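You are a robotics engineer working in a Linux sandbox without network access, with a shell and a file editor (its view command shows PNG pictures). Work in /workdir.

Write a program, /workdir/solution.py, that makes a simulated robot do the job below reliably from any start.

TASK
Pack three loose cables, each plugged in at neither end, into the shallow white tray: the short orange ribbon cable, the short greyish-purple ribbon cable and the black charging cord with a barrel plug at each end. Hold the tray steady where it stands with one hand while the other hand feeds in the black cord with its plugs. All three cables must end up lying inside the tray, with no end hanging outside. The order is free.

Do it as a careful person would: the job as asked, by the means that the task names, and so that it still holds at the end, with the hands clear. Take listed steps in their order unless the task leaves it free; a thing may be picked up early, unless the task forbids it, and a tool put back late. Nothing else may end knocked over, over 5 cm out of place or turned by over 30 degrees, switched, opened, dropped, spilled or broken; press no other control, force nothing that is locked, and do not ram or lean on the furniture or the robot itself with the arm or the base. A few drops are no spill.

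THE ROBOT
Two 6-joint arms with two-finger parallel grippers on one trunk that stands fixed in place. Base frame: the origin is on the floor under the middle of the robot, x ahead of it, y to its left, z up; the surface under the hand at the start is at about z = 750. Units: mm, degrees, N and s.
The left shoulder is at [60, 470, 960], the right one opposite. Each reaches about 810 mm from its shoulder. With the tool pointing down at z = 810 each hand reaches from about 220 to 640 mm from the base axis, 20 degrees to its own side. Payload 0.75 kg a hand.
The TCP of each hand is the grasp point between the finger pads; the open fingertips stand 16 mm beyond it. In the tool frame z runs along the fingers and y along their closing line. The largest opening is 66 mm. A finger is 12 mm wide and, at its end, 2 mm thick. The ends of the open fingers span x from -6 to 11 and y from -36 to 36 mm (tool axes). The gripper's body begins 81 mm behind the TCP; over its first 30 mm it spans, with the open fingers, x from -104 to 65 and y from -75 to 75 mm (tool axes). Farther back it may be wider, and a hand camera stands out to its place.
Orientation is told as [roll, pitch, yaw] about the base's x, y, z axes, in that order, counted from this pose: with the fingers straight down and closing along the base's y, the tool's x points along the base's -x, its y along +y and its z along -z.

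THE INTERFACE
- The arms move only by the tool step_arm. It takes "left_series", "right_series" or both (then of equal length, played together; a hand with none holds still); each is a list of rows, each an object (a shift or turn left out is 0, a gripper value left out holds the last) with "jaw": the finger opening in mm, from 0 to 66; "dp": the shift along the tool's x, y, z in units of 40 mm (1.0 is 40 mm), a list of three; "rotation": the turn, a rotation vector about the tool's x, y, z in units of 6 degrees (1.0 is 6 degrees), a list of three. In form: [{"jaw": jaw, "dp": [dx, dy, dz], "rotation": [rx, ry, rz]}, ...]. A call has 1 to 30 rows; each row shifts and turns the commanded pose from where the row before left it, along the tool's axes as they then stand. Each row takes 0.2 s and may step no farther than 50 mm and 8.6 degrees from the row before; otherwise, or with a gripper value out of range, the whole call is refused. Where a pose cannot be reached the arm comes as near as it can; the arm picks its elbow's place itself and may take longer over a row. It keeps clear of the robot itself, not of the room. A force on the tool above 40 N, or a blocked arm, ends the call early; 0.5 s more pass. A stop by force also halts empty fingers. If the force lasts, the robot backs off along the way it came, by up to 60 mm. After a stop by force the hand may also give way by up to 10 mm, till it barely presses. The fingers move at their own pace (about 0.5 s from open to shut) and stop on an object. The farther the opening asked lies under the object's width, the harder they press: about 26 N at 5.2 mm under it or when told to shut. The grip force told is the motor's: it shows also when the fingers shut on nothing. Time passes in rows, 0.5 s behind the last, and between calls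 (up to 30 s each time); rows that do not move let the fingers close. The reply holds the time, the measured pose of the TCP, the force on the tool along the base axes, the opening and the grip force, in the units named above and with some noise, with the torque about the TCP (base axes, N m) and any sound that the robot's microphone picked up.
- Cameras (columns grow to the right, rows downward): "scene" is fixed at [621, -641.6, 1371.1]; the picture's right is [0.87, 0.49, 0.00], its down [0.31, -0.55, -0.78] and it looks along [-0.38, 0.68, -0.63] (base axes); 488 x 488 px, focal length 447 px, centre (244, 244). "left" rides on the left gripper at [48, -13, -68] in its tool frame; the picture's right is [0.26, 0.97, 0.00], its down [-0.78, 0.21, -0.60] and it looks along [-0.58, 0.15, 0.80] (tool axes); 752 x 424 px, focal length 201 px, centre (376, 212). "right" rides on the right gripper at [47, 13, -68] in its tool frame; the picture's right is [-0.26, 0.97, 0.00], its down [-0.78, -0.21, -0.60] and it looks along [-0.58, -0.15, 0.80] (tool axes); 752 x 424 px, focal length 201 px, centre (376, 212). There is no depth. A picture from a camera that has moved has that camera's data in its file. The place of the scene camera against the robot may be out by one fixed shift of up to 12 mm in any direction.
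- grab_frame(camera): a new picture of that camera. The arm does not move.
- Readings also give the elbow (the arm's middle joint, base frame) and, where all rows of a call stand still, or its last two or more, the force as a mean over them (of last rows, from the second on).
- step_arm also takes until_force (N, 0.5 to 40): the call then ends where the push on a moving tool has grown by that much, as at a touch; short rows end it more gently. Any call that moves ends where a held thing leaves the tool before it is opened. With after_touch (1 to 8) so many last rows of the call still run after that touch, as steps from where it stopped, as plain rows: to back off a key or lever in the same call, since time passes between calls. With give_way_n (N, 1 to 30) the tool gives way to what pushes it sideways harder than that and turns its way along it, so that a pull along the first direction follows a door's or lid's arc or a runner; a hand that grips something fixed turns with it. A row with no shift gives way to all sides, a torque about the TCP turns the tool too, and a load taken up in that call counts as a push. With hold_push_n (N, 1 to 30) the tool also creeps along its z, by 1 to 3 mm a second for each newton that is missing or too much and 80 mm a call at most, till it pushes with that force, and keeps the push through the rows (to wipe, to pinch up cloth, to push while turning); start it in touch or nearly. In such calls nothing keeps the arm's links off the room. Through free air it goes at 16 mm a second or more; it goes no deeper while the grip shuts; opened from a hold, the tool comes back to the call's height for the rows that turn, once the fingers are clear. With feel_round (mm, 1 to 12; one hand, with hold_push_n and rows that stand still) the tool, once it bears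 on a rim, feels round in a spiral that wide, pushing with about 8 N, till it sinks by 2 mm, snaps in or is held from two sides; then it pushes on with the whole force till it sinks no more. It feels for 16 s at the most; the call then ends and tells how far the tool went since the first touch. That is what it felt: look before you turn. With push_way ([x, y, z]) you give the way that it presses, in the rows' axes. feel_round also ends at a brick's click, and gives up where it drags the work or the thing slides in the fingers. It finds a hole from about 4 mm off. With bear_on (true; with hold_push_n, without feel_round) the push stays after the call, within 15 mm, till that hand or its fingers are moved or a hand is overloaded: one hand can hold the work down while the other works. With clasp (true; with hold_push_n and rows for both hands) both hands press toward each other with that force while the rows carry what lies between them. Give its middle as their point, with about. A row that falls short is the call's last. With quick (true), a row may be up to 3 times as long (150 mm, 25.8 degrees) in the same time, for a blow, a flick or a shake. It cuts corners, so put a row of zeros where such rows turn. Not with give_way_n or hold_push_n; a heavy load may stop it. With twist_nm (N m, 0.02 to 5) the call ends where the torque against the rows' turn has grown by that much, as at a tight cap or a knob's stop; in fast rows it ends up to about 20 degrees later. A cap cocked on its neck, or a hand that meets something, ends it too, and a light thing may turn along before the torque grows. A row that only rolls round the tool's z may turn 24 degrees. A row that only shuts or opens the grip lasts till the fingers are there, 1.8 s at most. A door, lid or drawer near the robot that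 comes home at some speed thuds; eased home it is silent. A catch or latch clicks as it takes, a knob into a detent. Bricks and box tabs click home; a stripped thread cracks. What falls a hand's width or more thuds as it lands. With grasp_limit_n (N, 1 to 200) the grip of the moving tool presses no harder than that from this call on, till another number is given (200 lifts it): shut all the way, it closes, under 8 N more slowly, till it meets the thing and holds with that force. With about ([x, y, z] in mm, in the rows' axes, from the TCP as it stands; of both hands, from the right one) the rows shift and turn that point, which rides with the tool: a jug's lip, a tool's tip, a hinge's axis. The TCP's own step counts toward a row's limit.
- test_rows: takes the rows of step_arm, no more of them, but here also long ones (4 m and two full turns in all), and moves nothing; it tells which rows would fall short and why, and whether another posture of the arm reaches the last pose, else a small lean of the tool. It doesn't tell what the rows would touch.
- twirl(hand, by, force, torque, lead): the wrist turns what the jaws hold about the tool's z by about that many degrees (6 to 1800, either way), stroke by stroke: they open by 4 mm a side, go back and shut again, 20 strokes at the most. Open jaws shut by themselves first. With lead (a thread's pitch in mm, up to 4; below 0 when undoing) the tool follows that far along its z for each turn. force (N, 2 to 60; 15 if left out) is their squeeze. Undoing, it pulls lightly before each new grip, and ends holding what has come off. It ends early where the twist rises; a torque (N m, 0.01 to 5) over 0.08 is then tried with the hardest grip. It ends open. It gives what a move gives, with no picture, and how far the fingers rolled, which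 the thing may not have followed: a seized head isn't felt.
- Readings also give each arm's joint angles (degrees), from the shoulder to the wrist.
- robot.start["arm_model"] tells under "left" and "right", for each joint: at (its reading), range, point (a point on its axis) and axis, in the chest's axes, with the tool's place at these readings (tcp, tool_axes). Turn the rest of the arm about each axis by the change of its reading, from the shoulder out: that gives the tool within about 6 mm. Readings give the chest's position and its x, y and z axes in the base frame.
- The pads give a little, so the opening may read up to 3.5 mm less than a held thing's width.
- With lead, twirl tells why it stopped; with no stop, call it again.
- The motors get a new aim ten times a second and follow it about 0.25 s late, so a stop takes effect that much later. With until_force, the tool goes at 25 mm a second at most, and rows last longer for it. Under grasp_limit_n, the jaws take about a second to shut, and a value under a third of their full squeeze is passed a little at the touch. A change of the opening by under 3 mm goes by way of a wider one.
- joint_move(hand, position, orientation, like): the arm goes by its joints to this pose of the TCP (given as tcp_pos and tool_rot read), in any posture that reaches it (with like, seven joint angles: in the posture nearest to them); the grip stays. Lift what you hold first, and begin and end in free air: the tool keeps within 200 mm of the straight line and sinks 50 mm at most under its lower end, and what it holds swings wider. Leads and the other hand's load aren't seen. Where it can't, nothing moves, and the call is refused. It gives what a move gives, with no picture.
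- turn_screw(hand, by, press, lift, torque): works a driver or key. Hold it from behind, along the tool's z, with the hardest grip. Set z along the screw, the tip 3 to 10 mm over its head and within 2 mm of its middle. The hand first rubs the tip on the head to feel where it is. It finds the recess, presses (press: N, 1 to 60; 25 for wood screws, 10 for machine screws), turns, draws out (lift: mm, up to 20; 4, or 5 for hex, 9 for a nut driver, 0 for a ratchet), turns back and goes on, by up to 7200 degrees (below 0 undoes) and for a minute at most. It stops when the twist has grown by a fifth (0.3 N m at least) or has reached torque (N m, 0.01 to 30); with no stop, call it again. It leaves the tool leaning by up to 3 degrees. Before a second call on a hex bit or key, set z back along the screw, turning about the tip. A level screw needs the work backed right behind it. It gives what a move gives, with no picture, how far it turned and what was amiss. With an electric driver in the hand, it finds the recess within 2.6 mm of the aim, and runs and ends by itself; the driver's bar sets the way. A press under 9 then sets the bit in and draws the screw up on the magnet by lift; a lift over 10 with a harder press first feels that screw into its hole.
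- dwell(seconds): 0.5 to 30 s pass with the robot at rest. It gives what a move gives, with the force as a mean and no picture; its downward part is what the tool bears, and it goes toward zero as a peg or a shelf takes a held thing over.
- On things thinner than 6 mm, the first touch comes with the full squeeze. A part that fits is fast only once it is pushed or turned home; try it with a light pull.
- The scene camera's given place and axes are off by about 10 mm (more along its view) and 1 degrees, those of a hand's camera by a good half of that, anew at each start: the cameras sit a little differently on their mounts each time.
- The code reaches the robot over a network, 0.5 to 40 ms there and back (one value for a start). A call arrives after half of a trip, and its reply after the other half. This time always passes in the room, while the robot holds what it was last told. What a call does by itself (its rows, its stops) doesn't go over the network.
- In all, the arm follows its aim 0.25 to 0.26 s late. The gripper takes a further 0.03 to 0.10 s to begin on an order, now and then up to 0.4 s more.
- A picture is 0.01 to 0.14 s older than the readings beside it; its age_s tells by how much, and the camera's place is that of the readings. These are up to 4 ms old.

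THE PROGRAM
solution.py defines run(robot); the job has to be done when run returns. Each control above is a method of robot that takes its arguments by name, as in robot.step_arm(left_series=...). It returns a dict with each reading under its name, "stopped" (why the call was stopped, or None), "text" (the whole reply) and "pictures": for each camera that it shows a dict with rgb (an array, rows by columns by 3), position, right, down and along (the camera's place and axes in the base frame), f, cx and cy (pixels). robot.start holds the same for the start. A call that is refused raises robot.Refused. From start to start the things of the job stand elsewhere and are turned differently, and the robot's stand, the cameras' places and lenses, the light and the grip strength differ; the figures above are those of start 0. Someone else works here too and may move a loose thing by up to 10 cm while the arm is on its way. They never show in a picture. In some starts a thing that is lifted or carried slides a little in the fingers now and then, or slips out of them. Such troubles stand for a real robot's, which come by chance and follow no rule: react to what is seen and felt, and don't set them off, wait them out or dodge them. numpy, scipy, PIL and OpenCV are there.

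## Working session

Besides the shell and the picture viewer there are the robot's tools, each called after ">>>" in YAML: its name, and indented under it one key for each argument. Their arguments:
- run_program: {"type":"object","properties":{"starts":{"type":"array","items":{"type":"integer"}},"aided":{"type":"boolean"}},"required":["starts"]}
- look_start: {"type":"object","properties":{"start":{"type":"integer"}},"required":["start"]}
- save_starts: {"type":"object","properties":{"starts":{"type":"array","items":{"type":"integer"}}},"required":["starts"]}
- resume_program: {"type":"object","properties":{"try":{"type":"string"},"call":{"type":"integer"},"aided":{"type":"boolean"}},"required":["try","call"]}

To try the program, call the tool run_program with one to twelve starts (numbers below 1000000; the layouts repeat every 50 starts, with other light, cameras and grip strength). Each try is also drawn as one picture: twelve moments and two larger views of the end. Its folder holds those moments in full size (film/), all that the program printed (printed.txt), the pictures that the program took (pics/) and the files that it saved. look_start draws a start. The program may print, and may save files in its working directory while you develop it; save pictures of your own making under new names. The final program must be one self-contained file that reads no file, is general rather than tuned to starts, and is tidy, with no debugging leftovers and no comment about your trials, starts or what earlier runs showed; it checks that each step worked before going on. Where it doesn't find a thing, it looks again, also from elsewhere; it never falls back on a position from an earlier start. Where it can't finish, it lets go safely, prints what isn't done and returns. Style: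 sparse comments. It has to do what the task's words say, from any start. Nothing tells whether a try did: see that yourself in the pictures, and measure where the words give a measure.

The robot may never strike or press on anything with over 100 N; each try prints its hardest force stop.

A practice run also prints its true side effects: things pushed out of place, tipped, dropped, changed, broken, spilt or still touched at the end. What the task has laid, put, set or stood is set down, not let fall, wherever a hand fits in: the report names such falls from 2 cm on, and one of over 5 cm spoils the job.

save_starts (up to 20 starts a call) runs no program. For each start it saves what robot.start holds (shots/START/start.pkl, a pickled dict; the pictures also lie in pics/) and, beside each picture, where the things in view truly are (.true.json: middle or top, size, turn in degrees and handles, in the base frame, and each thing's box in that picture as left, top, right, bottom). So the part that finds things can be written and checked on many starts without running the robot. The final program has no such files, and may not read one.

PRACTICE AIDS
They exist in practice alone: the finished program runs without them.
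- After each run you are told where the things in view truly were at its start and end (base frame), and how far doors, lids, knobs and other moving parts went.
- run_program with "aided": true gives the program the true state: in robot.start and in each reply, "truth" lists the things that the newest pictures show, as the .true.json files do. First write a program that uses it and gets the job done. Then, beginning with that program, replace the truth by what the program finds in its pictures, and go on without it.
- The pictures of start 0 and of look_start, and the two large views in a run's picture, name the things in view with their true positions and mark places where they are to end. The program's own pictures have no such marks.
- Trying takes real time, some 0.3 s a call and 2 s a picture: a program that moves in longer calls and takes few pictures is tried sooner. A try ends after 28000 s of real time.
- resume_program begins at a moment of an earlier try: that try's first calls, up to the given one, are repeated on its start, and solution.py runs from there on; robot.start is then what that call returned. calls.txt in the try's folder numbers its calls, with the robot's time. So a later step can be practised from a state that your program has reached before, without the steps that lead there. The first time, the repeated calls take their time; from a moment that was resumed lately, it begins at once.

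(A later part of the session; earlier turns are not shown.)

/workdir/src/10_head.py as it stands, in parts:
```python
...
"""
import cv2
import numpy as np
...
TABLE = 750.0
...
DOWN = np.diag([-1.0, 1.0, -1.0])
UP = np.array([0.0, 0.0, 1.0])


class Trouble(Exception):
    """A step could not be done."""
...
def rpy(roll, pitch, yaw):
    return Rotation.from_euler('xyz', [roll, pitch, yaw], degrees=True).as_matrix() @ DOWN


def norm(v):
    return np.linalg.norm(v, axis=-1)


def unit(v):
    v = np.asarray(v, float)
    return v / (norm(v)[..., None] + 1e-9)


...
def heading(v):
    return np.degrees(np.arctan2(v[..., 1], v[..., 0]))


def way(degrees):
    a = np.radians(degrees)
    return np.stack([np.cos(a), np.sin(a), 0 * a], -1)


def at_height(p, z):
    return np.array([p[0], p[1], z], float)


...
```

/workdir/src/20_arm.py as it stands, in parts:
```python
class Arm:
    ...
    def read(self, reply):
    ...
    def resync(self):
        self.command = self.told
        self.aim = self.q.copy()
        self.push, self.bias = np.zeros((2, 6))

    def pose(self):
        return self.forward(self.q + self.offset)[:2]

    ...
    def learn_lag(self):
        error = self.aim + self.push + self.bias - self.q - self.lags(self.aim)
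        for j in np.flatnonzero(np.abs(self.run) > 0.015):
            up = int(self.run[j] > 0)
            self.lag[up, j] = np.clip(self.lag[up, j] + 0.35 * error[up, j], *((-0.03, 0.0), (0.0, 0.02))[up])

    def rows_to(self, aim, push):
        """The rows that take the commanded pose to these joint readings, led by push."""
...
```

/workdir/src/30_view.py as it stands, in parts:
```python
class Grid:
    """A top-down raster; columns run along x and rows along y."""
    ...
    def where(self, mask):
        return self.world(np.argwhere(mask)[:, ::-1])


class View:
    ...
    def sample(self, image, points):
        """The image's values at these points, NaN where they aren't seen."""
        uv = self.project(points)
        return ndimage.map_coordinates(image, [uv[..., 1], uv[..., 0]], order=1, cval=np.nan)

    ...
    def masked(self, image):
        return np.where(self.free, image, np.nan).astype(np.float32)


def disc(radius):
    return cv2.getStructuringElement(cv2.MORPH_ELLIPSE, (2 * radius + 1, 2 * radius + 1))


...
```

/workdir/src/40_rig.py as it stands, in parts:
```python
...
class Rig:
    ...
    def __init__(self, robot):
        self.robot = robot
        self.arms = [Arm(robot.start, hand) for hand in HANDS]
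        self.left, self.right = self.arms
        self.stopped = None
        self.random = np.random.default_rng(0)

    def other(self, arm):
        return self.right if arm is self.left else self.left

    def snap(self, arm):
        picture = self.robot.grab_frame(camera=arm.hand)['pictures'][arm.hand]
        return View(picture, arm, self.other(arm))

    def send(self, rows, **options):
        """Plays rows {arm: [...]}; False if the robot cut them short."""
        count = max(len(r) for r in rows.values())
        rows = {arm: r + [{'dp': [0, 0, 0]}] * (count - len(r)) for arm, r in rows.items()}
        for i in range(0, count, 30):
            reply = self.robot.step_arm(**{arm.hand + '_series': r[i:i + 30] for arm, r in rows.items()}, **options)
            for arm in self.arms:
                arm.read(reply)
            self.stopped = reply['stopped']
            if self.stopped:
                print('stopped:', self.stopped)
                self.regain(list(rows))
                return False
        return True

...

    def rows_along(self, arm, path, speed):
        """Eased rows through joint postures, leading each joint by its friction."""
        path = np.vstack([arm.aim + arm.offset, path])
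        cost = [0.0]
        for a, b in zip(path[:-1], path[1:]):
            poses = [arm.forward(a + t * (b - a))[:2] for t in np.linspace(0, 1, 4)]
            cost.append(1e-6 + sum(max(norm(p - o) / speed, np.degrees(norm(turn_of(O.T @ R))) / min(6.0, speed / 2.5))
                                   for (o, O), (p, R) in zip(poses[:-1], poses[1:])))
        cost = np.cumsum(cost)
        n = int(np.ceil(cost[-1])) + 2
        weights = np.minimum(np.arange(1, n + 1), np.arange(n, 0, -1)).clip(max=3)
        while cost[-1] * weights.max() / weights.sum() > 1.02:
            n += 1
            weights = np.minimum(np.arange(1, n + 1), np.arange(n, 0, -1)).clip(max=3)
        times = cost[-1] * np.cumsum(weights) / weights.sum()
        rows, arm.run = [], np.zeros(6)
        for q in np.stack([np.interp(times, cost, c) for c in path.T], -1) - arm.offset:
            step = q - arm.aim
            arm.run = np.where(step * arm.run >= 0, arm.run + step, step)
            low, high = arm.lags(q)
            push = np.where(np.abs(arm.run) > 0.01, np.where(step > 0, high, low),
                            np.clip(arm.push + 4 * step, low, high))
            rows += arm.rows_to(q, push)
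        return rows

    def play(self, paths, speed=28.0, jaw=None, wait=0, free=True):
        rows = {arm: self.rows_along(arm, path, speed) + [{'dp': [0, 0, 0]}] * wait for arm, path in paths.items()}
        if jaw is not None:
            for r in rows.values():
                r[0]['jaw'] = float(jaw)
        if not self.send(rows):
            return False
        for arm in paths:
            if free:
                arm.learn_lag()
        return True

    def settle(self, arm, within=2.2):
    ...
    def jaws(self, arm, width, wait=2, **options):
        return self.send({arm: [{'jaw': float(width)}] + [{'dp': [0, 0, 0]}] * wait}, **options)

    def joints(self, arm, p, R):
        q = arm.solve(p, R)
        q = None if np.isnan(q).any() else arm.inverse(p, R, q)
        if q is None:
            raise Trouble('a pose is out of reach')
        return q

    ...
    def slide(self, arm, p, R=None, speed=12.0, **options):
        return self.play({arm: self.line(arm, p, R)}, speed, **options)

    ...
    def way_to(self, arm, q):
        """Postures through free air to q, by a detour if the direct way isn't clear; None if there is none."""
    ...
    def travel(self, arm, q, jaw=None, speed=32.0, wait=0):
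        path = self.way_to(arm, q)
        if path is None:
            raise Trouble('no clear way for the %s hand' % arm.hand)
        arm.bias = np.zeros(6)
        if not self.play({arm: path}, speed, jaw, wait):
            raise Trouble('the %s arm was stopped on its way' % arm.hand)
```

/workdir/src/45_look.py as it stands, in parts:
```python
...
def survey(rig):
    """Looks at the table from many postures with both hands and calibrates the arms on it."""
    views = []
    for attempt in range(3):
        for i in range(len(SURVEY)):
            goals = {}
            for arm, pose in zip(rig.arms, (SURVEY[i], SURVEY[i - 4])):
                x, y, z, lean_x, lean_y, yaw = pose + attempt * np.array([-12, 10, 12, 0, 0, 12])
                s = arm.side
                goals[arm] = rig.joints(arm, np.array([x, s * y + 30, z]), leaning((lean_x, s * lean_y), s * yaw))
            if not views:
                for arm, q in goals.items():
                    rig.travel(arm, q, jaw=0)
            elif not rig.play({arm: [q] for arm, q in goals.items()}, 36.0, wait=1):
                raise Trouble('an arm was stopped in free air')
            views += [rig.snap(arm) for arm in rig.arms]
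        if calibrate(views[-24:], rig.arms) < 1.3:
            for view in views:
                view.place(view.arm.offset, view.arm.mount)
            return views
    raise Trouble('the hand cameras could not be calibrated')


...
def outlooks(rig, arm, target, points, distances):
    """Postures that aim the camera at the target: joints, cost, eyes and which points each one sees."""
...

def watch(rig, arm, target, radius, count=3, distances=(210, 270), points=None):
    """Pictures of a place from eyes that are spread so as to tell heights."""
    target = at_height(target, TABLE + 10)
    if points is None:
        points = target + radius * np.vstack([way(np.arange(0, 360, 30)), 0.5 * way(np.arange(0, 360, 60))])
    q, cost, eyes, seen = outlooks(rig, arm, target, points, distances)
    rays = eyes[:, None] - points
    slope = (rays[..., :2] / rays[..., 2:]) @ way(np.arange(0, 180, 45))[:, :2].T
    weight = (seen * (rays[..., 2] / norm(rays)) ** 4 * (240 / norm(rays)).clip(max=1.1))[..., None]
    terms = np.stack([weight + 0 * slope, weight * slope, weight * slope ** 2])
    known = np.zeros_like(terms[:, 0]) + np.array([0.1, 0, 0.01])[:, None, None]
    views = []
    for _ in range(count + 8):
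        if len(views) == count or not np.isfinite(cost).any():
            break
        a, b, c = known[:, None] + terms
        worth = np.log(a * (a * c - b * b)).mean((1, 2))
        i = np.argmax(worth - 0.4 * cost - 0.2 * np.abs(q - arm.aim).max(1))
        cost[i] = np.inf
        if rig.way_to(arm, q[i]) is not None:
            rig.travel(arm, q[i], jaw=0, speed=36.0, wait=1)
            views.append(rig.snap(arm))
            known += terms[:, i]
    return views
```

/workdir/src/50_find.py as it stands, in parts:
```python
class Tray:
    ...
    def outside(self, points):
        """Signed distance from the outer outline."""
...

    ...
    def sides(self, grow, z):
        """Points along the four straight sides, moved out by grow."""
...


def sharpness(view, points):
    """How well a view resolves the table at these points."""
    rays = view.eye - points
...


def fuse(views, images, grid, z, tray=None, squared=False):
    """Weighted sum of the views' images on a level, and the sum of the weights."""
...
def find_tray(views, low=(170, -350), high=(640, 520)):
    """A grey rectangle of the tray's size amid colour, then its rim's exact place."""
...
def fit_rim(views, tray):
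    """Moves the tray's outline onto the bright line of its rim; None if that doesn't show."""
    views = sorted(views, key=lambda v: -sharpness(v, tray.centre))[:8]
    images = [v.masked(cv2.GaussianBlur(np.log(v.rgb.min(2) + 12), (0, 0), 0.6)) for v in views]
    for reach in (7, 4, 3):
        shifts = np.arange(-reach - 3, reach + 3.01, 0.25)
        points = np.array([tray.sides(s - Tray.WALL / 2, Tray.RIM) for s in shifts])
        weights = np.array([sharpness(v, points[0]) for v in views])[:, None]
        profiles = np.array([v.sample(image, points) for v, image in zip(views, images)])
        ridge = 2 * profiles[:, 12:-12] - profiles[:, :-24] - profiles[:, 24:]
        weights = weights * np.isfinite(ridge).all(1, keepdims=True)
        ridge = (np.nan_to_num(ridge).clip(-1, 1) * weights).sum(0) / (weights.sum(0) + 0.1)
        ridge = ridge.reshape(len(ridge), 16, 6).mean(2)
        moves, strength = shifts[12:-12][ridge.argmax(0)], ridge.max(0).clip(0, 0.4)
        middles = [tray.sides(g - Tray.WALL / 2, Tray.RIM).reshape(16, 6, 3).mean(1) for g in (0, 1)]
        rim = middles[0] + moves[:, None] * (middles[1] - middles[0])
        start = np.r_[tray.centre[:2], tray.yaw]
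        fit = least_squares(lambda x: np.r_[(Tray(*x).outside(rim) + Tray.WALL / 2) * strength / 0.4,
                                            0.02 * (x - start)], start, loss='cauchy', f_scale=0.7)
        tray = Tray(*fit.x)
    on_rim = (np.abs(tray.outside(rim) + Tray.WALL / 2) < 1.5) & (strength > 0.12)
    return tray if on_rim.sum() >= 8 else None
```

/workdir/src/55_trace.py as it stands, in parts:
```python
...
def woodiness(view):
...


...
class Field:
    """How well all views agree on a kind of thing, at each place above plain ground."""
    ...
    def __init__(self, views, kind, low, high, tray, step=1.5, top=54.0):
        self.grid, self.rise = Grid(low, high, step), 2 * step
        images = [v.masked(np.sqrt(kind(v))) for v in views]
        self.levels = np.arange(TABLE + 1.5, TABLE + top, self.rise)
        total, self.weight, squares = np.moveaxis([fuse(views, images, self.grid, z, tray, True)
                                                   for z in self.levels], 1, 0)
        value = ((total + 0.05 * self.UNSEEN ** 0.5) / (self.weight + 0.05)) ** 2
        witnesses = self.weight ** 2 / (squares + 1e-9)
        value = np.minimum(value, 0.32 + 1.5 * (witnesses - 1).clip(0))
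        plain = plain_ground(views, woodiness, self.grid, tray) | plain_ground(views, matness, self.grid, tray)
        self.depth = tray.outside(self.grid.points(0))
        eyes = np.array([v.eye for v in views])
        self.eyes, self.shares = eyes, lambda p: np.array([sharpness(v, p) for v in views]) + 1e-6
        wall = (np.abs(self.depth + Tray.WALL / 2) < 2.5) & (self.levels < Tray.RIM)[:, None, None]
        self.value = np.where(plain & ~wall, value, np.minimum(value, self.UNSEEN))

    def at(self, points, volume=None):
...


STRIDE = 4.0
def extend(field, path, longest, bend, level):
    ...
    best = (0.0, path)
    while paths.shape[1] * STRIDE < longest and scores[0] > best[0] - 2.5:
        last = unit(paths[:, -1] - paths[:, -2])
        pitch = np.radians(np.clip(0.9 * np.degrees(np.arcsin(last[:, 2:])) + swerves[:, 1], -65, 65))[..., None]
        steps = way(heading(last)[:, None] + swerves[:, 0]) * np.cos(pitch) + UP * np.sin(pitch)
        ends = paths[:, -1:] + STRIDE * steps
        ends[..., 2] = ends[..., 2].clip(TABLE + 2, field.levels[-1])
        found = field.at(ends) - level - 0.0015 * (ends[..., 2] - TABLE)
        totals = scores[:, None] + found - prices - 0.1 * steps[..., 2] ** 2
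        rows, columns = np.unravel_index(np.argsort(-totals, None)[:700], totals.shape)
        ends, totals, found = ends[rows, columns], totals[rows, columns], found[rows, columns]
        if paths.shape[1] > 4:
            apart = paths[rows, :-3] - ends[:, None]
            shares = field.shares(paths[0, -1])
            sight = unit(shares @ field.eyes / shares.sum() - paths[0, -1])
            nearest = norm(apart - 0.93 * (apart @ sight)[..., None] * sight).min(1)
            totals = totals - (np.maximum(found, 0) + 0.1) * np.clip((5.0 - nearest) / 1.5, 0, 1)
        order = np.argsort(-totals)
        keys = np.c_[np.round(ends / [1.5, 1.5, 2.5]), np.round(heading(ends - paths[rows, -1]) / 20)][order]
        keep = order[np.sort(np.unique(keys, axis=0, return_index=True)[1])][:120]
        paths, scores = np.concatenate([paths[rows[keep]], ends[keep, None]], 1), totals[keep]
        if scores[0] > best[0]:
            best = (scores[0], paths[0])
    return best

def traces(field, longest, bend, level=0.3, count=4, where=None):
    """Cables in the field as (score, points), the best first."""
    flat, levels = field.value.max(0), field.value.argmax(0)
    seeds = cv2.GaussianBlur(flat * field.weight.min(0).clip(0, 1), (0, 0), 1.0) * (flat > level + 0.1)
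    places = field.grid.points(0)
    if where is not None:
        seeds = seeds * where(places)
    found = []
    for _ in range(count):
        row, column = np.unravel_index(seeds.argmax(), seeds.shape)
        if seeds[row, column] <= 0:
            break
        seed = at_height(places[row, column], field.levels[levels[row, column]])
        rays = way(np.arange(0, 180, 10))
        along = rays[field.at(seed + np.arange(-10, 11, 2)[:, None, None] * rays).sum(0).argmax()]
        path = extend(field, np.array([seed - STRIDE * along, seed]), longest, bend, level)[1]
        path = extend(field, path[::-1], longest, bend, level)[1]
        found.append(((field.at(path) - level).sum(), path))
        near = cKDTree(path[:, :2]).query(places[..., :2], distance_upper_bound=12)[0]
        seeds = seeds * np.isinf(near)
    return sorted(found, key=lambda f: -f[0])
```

View /workdir/v/s.png

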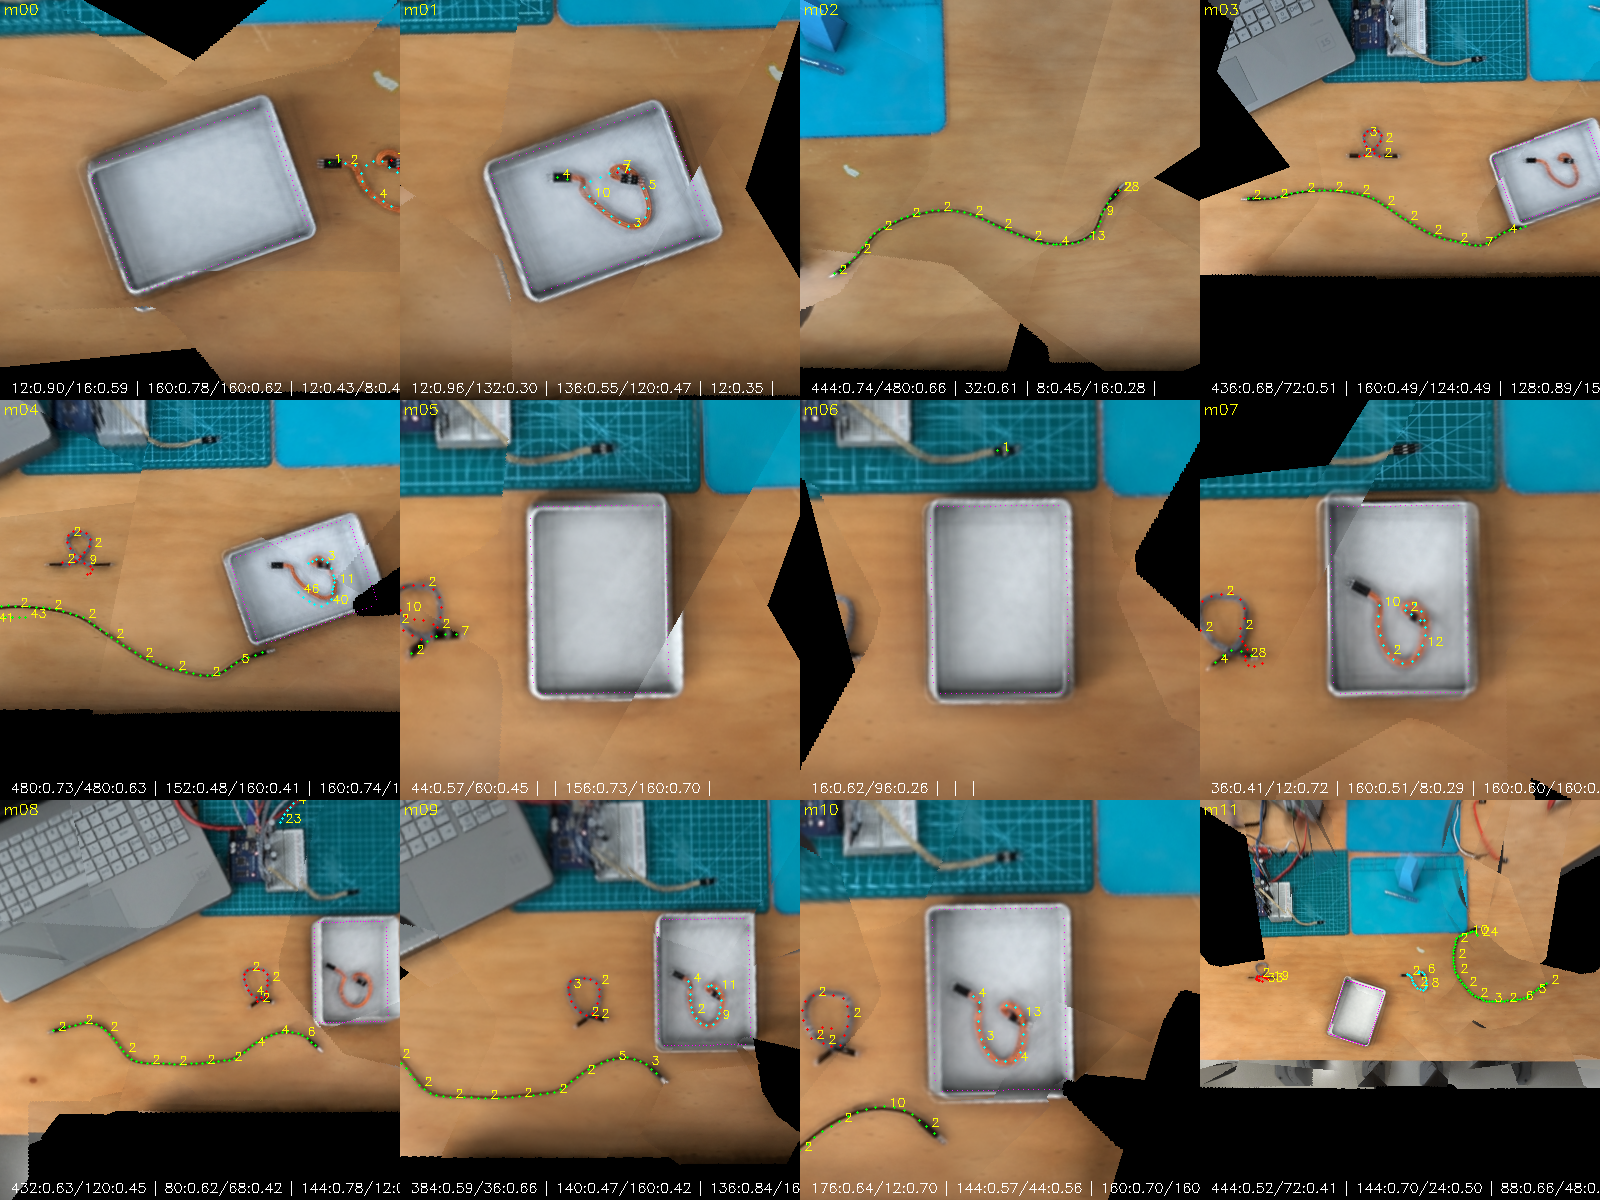

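```bash
cd /workdir; python - <<'E'
s=open('src/55_trace.py').read()
s=s.replace('''        self.value = np.where(plain & ~wall, value, np.minimum(value, self.UNSEEN))
''','''        afloat = self.levels[:, None, None] - TABLE - 10 - 26 * np.clip(1.2 - self.depth / 75, 0, 1)
        value = value * np.clip(1 - afloat / 25, 0, 1)
        self.value = np.where(plain & ~wall, value, np.minimum(value, self.UNSEEN))
''')
s=s.replace('''        eyes = np.array([v.eye for v in views])
        self.eyes, self.shares = eyes, lambda p: np.array([sharpness(v, p) for v in views]) + 1e-6
''','')
s=s.replace("        self.grid, self.rise = Grid(low, high, step), 2 * step\n","        self.views, self.grid, self.rise = views, Grid(low, high, step), 2 * step\n")
s=s.replace('''            shares = field.shares(paths[0, -1])
            sight = unit(shares @ field.eyes / shares.sum() - paths[0, -1])
''','''            sight = unit(sum(sharpness(v, ends[0]) * unit(v.eye - ends[0]) for v in field.views))
''')
s=s.replace("prices - 0.1 * steps[..., 2] ** 2","prices - 0.4 * steps[..., 2] ** 2")
open('src/55_trace.py','w').write(s)

s=open('src/40_rig.py').read()
old=s[s.index("    def send(self"):s.index("    def rows_along")]
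new='''    def send(self, rows, **options):
        """Plays rows {arm: [...]} in as few calls as may be."""
        count = max(len(r) for r in rows.values())
        rows = {arm: r + [STILL] * (count - len(r)) for arm, r in rows.items()}
        for i in range(0, count, 30):
            reply = self.robot.step_arm(**{arm.hand + '_series': r[i:i + 30] for arm, r in rows.items()}, **options)
            for arm in self.arms:
                arm.read(reply)
            if reply['stopped']:
                for arm in rows:
                    arm.resync()
                raise Trouble(reply['stopped'])

'''
s=s.replace(old,new)
s=s.replace("        self.stopped = None\n","")
s=s.replace("[{'dp': [0, 0, 0]}]","[STILL]")
s=s.replace('''        if not self.send(rows):
            return False
        for arm in paths:
            if free:
                arm.learn_lag()
        return True
''','''        self.send(rows)
        for arm in paths if free else ():
            arm.learn_lag()
''')
s=s.replace('''            if not self.send({arm: arm.rows_to(arm.aim, push) + [STILL]}):
                return False
        return norm(arm.pose()[0] - arm.goal()[0]) < 7
''','''            self.send({arm: arm.rows_to(arm.aim, push) + [STILL]})
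        if norm(arm.pose()[0] - arm.goal()[0]) > 9:
            raise Trouble('the %s hand does not get to its place' % arm.hand)
''')
s=s.replace("        return self.send({arm: [{'jaw'","        self.send({arm: [{'jaw'")
s=s.replace("        return self.play({arm: self.line","        self.play({arm: self.line")
s=s.replace('''        if not self.play({arm: path}, speed, jaw, wait):
            raise Trouble('the %s arm was stopped on its way' % arm.hand)
''','''        self.play({arm: path}, speed, jaw, wait)

    def park(self, arm):
        q = self.joints(arm, np.array([340, arm.side * 330 + 50, 930.0]), rpy(0, 0, -arm.side * 20))
        if np.abs(q - arm.aim - arm.offset).max() > 0.02:
            self.travel(arm, q)

    def sink(self, arm, z):
        """Lowers the fingertips to z, or till they touch."""
        for _ in range(14):
            now, goal = arm.pose()[0], arm.goal()[0]
            if now[2] < z + 0.7 or arm.force[2] > 13 or goal[2] < now[2] - 4.5:
                break
            self.slide(arm, goal - UP * min(now[2] - z + 0.3, 3.0), speed=4, free=False)

    def let_go(self, arm):
        """Opens the hand a little and draws it up clear."""
        for attempt in range(3):
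            try:
                self.jaws(arm, min(arm.width + 9, 18.0) if arm.width < 11 else arm.width)
                p, R = arm.goal()
                back = unit(UP - R[:, 2])
                self.slide(arm, p + 16 * unit(back + UP), speed=7)
                self.slide(arm, p + back * max(24, (TABLE + 68 - p[2]) / back[2]), speed=16)
                return
            except Trouble:
                if attempt == 2:
                    raise
''')
open('src/40_rig.py','w').write(s)
s=open('src/10_head.py').read()
s=s.replace("UP = np.array([0.0, 0.0, 1.0])\n","UP = np.array([0.0, 0.0, 1.0])\nSTILL = {'dp': [0, 0, 0]}\n")
open('src/10_head.py','w').write(s)

s=open('src/45_look.py').read()
s=s.replace('''            elif not rig.play({arm: [q] for arm, q in goals.items()}, 36.0, wait=1):
                raise Trouble('an arm was stopped in free air')
''','''            else:
                rig.play({arm: [q] for arm, q in goals.items()}, 36.0, wait=1)
''')
i=s.index('def watch')
s=s[:i]+'''def ring(centre, radius):
    spokes = np.vstack([way(np.arange(0, 360, 30)), 0.5 * way(np.arange(0, 360, 60))])
    return at_height(centre, TABLE + 8) + radius * spokes


def watch(rig, arm, points):
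    """Pictures of these points from eyes that are spread so as to tell heights."""
    middle = at_height((points.min(0) + points.max(0)) / 2, TABLE + 10)
    farthest = at_height(points[norm(points - middle).argmax()], TABLE + 10) - middle
    count = int(np.clip(norm(farthest) / 55 + 1.5, 3, 6))
    targets = [middle] if count == 3 else [middle, middle + 0.55 * farthest, middle - 0.55 * farthest]
    q, cost, eyes, seen = map(np.concatenate, zip(*[outlooks(rig, arm, t, points, (195, 250)) for t in targets]))
    rays = eyes[:, None] - points
    slope = (rays[..., :2] / rays[..., 2:]) @ way(np.arange(0, 180, 45))[:, :2].T
    weight = (seen * (235 * rays[..., 2] / norm(rays) ** 2).clip(max=1) ** 3)[..., None]
    terms = np.stack([weight + 0 * slope, weight * slope, weight * slope ** 2])
    known = np.zeros_like(terms[:, 0]) + np.array([0.1, 0, 0.01])[:, None, None]
    views = []
    for _ in range(count + 8):
        if len(views) == count or not np.isfinite(cost).any():
            break
        a, b, c = known[:, None] + terms
        worth = np.log(a * (a * c - b * b)).mean((1, 2))
        i = np.argmax(worth - 0.3 * cost - 0.12 * np.abs(q - arm.aim).max(1))
        cost[i] = np.inf
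        if rig.way_to(arm, q[i]) is not None:
            rig.travel(arm, q[i], jaw=0, speed=36.0, wait=1)
            views.append(rig.snap(arm))
            known += terms[:, i]
    if not views:
        raise Trouble('the %s hand finds no place to look from' % arm.hand)
    return views
'''
open('src/45_look.py','w').write(s)

s=open('src/50_find.py').read()
s=s.replace('''    return tray if on_rim.sum() >= 8 else None
''','''    return tray if on_rim.sum() >= 8 and on_rim.reshape(2, 8).sum(1).min() >= 2 else None
''')
open('src/50_find.py','w').write(s)
E
cat > src/58_scene.py <<'E'


class Cable:
    def __init__(self, name, kind, length, bend, least):
        self.name, self.kind, self.length, self.bend, self.least = name, kind, length, bend, least
        self.points, self.sure = None, None


def with_ends(points, reach):
    """The points, carried on straight and level beyond both ends."""
    t = np.arange(STRIDE, reach + 1, STRIDE)[:, None]
    k = min(3, len(points) - 1)
    first, last = (p[0] + t * way(heading(p[0] - p[k])) for p in (points, points[::-1]))
    return np.vstack([first[::-1], points, last])


def about(points, margin):
    """A few points that cover these and a margin round them."""
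    picks = points[np.linspace(0, len(points) - 1, 7).astype(int)]
    return np.vstack([at_height(p, TABLE + 8) + margin * way(np.arange(4) * 90.0 + 25 * i)
                      for i, p in enumerate(picks)])


def is_well_seen(views, points):
    shares = np.array([np.nan_to_num(v.sample(v.free.astype(np.float32), points)) * sharpness(v, points)
                       for v in views])
    return len(views) > 1 and np.sort(shares, 0)[-2].min() > 0.07


class Scene:
    """What is known of the tray and the cables, and the looking that renews it."""

    def __init__(self, rig):
        self.rig = rig
        self.cord = Cable('the black cord', darkness, 430, 32, 390)
        self.orange = Cable('the orange ribbon', orangeness, 140, 40, 90)
        self.purple = Cable('the purple ribbon', purpleness, 140, 40, 70)
        self.cables = [self.cord, self.orange, self.purple]
        self.ground = Grid((120, -700), (680, 900), 4.0)
        self.tray, self.wood = None, None
        self.holding = False

    def take_stock(self, views):
        total, weight = fuse(views, [v.masked(woodiness(v)) for v in views], self.ground, TABLE)
        self.wood = total / (weight + 1e-5)
        self.tray = find_tray(views)
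        for y in (150, 350, -100):
            self.tray = self.tray or find_tray(self.look(ring((350, y), 150)))
        if self.tray is None:
            raise Trouble('the tray is not in sight')
        rough = [self.trace(cable, views, np.array([(230, -480), (580, 520)]), 2.0) for cable in self.cables]
        for cable, points in zip(self.cables, rough):
            if cable.points is None:
                self.find(cable, points)

    def bare_at(self, points):
        cells = self.ground.cells(points)
        return ndimage.map_coordinates(cv2.erode(self.wood, disc(3)), [cells[..., 1], cells[..., 0]], order=1)

    def look(self, points):
        rig = self.rig
        arm = rig.left if self.holding or points[:, 1].mean() > -10 else rig.right
        if not self.holding:
            rig.park(rig.other(arm))
        return watch(rig, arm, points)

    def see_tray(self, also=np.zeros((0, 3))):
        views = []
        for radius in (90, 200, 260):
            views += self.look(np.vstack([ring(self.tray.centre, radius), also]))
            tray = fit_rim(views, self.tray) or find_tray(views)
            if tray:
                self.tray = tray
                return views
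        raise Trouble('the tray is not in sight')

    def field(self, cable, views, region, step=1.5):
        return Field(views, cable.kind, region.min(0) - 60, region.max(0) + 60, self.tray, step, 81 / step)

    def trace(self, cable, views, region, step=1.5):
        """The likeliest piece of a cable; it is noted if it is the whole and both ends are in plain sight."""
        field = self.field(cable, views, region, step)
        found = traces(field, 1.1 * cable.length, cable.bend)
        if not found or found[0][0] < 3:
            return None
        points = found[0][1]
        ends = with_ends(points, 16)[[0, -1]]
        within = (ends[:, :2] > region.min(0)[:2] - 55).all() and (ends[:, :2] < region.max(0)[:2] + 55).all()
        if len(points) * STRIDE >= cable.least and within and is_well_seen(views, ends + 6 * UP):
            cable.points, cable.sure = points, field.at(points)
        return points

    def find(self, cable, near, views=()):
        """Looks for a cable near these points, then farther off, then all over the table."""
        views, cable.points = list(views), None
        places = [] if near is None else [about(near, 25), about(near, 120)]
        places += [ring((340, y), 150) for y in (150, -130, 430, -400, 680)]
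        region, follows = places[0], 2
        fresh = bool(views)
        while places:
            place = places.pop(0)
            if not fresh:
                views += self.look(place)
            region, fresh = np.vstack([region, place]), False
            points = self.trace(cable, views, region)
            if cable.points is not None:
                return
            if points is not None and follows and len(points) * STRIDE > 0.3 * cable.least:
                places.insert(0, about(with_ends(points, 40), 25))
                follows -= 1
        raise Trouble('%s is not in sight' % cable.name)

    def is_in(self, cable):
        return self.tray.outside(cable.points).max() < -2

    def others(self, cable):
        return np.vstack([with_ends(c.points, 8 if c is self.cord else 20) for c in self.cables if c is not cable])

    def is_unchanged(self, view, cable=None, points=None):
        """Whether one picture agrees with where the tray, and these points of a cable, were last seen."""
        top = view.rgb.max(2)
        coloured = view.masked((top - view.rgb.min(2) > 0.36 * top) & (top > 55))
        for side in self.tray.sides(-9, Tray.RIM).reshape(4, -1, 3):
            found = view.sample(coloured, side)
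            found = found[np.isfinite(found) & (sharpness(view, side) > 0.02)]
            if len(found) > 12 and found.mean() > 0.7:
                return False
        if cable is None:
            return True
        found = view.sample(view.masked(cv2.dilate(cable.kind(view), disc(7))), points)
        found = found[np.isfinite(found)]
        return len(found) < 4 or found.mean() > 0.3

    def stray(self, cable, views, region):
        """The longest run of a cable outside the tray or on its rim: the trace and the run's two ends."""
        field = self.field(cable, views, region)
        best = (0.9, None)
        for _, points in traces(field, 1.1 * cable.length, cable.bend, where=field.depth > -3):
            runs = ndimage.label(ndimage.binary_closing(np.pad(self.tray.outside(points) > -3, 2), [1, 1, 1])[2:-2])
            sure = field.at(points)
            for run in (np.flatnonzero(runs[0] == k + 1) for k in range(runs[1])):
                score = (sure[run] - 0.33).clip(0).sum()
                if score > best[0]:
                    best = (score, Stray(cable, points, sure, run[0], run[-1]))
        return best[1]


Stray = namedtuple('Stray', 'cable points sure first last')
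E
sed -i 's/^import cv2$/from collections import namedtuple\n\nimport cv2/' src/10_head.py
python - <<'E'
s=open('/workdir/src/55_trace.py').read()
s=s.replace("def traces(field, longest, bend, level=0.3, count=4, where=None):","def traces(field, longest, bend, level=0.25, count=4, where=True):")
s=s.replace('''    if where is not None:
        seeds = seeds * where(places)
''','''    seeds = seeds * where
''')
open('/workdir/src/55_trace.py','w').write(s)
E
```

```text
(no output)
```

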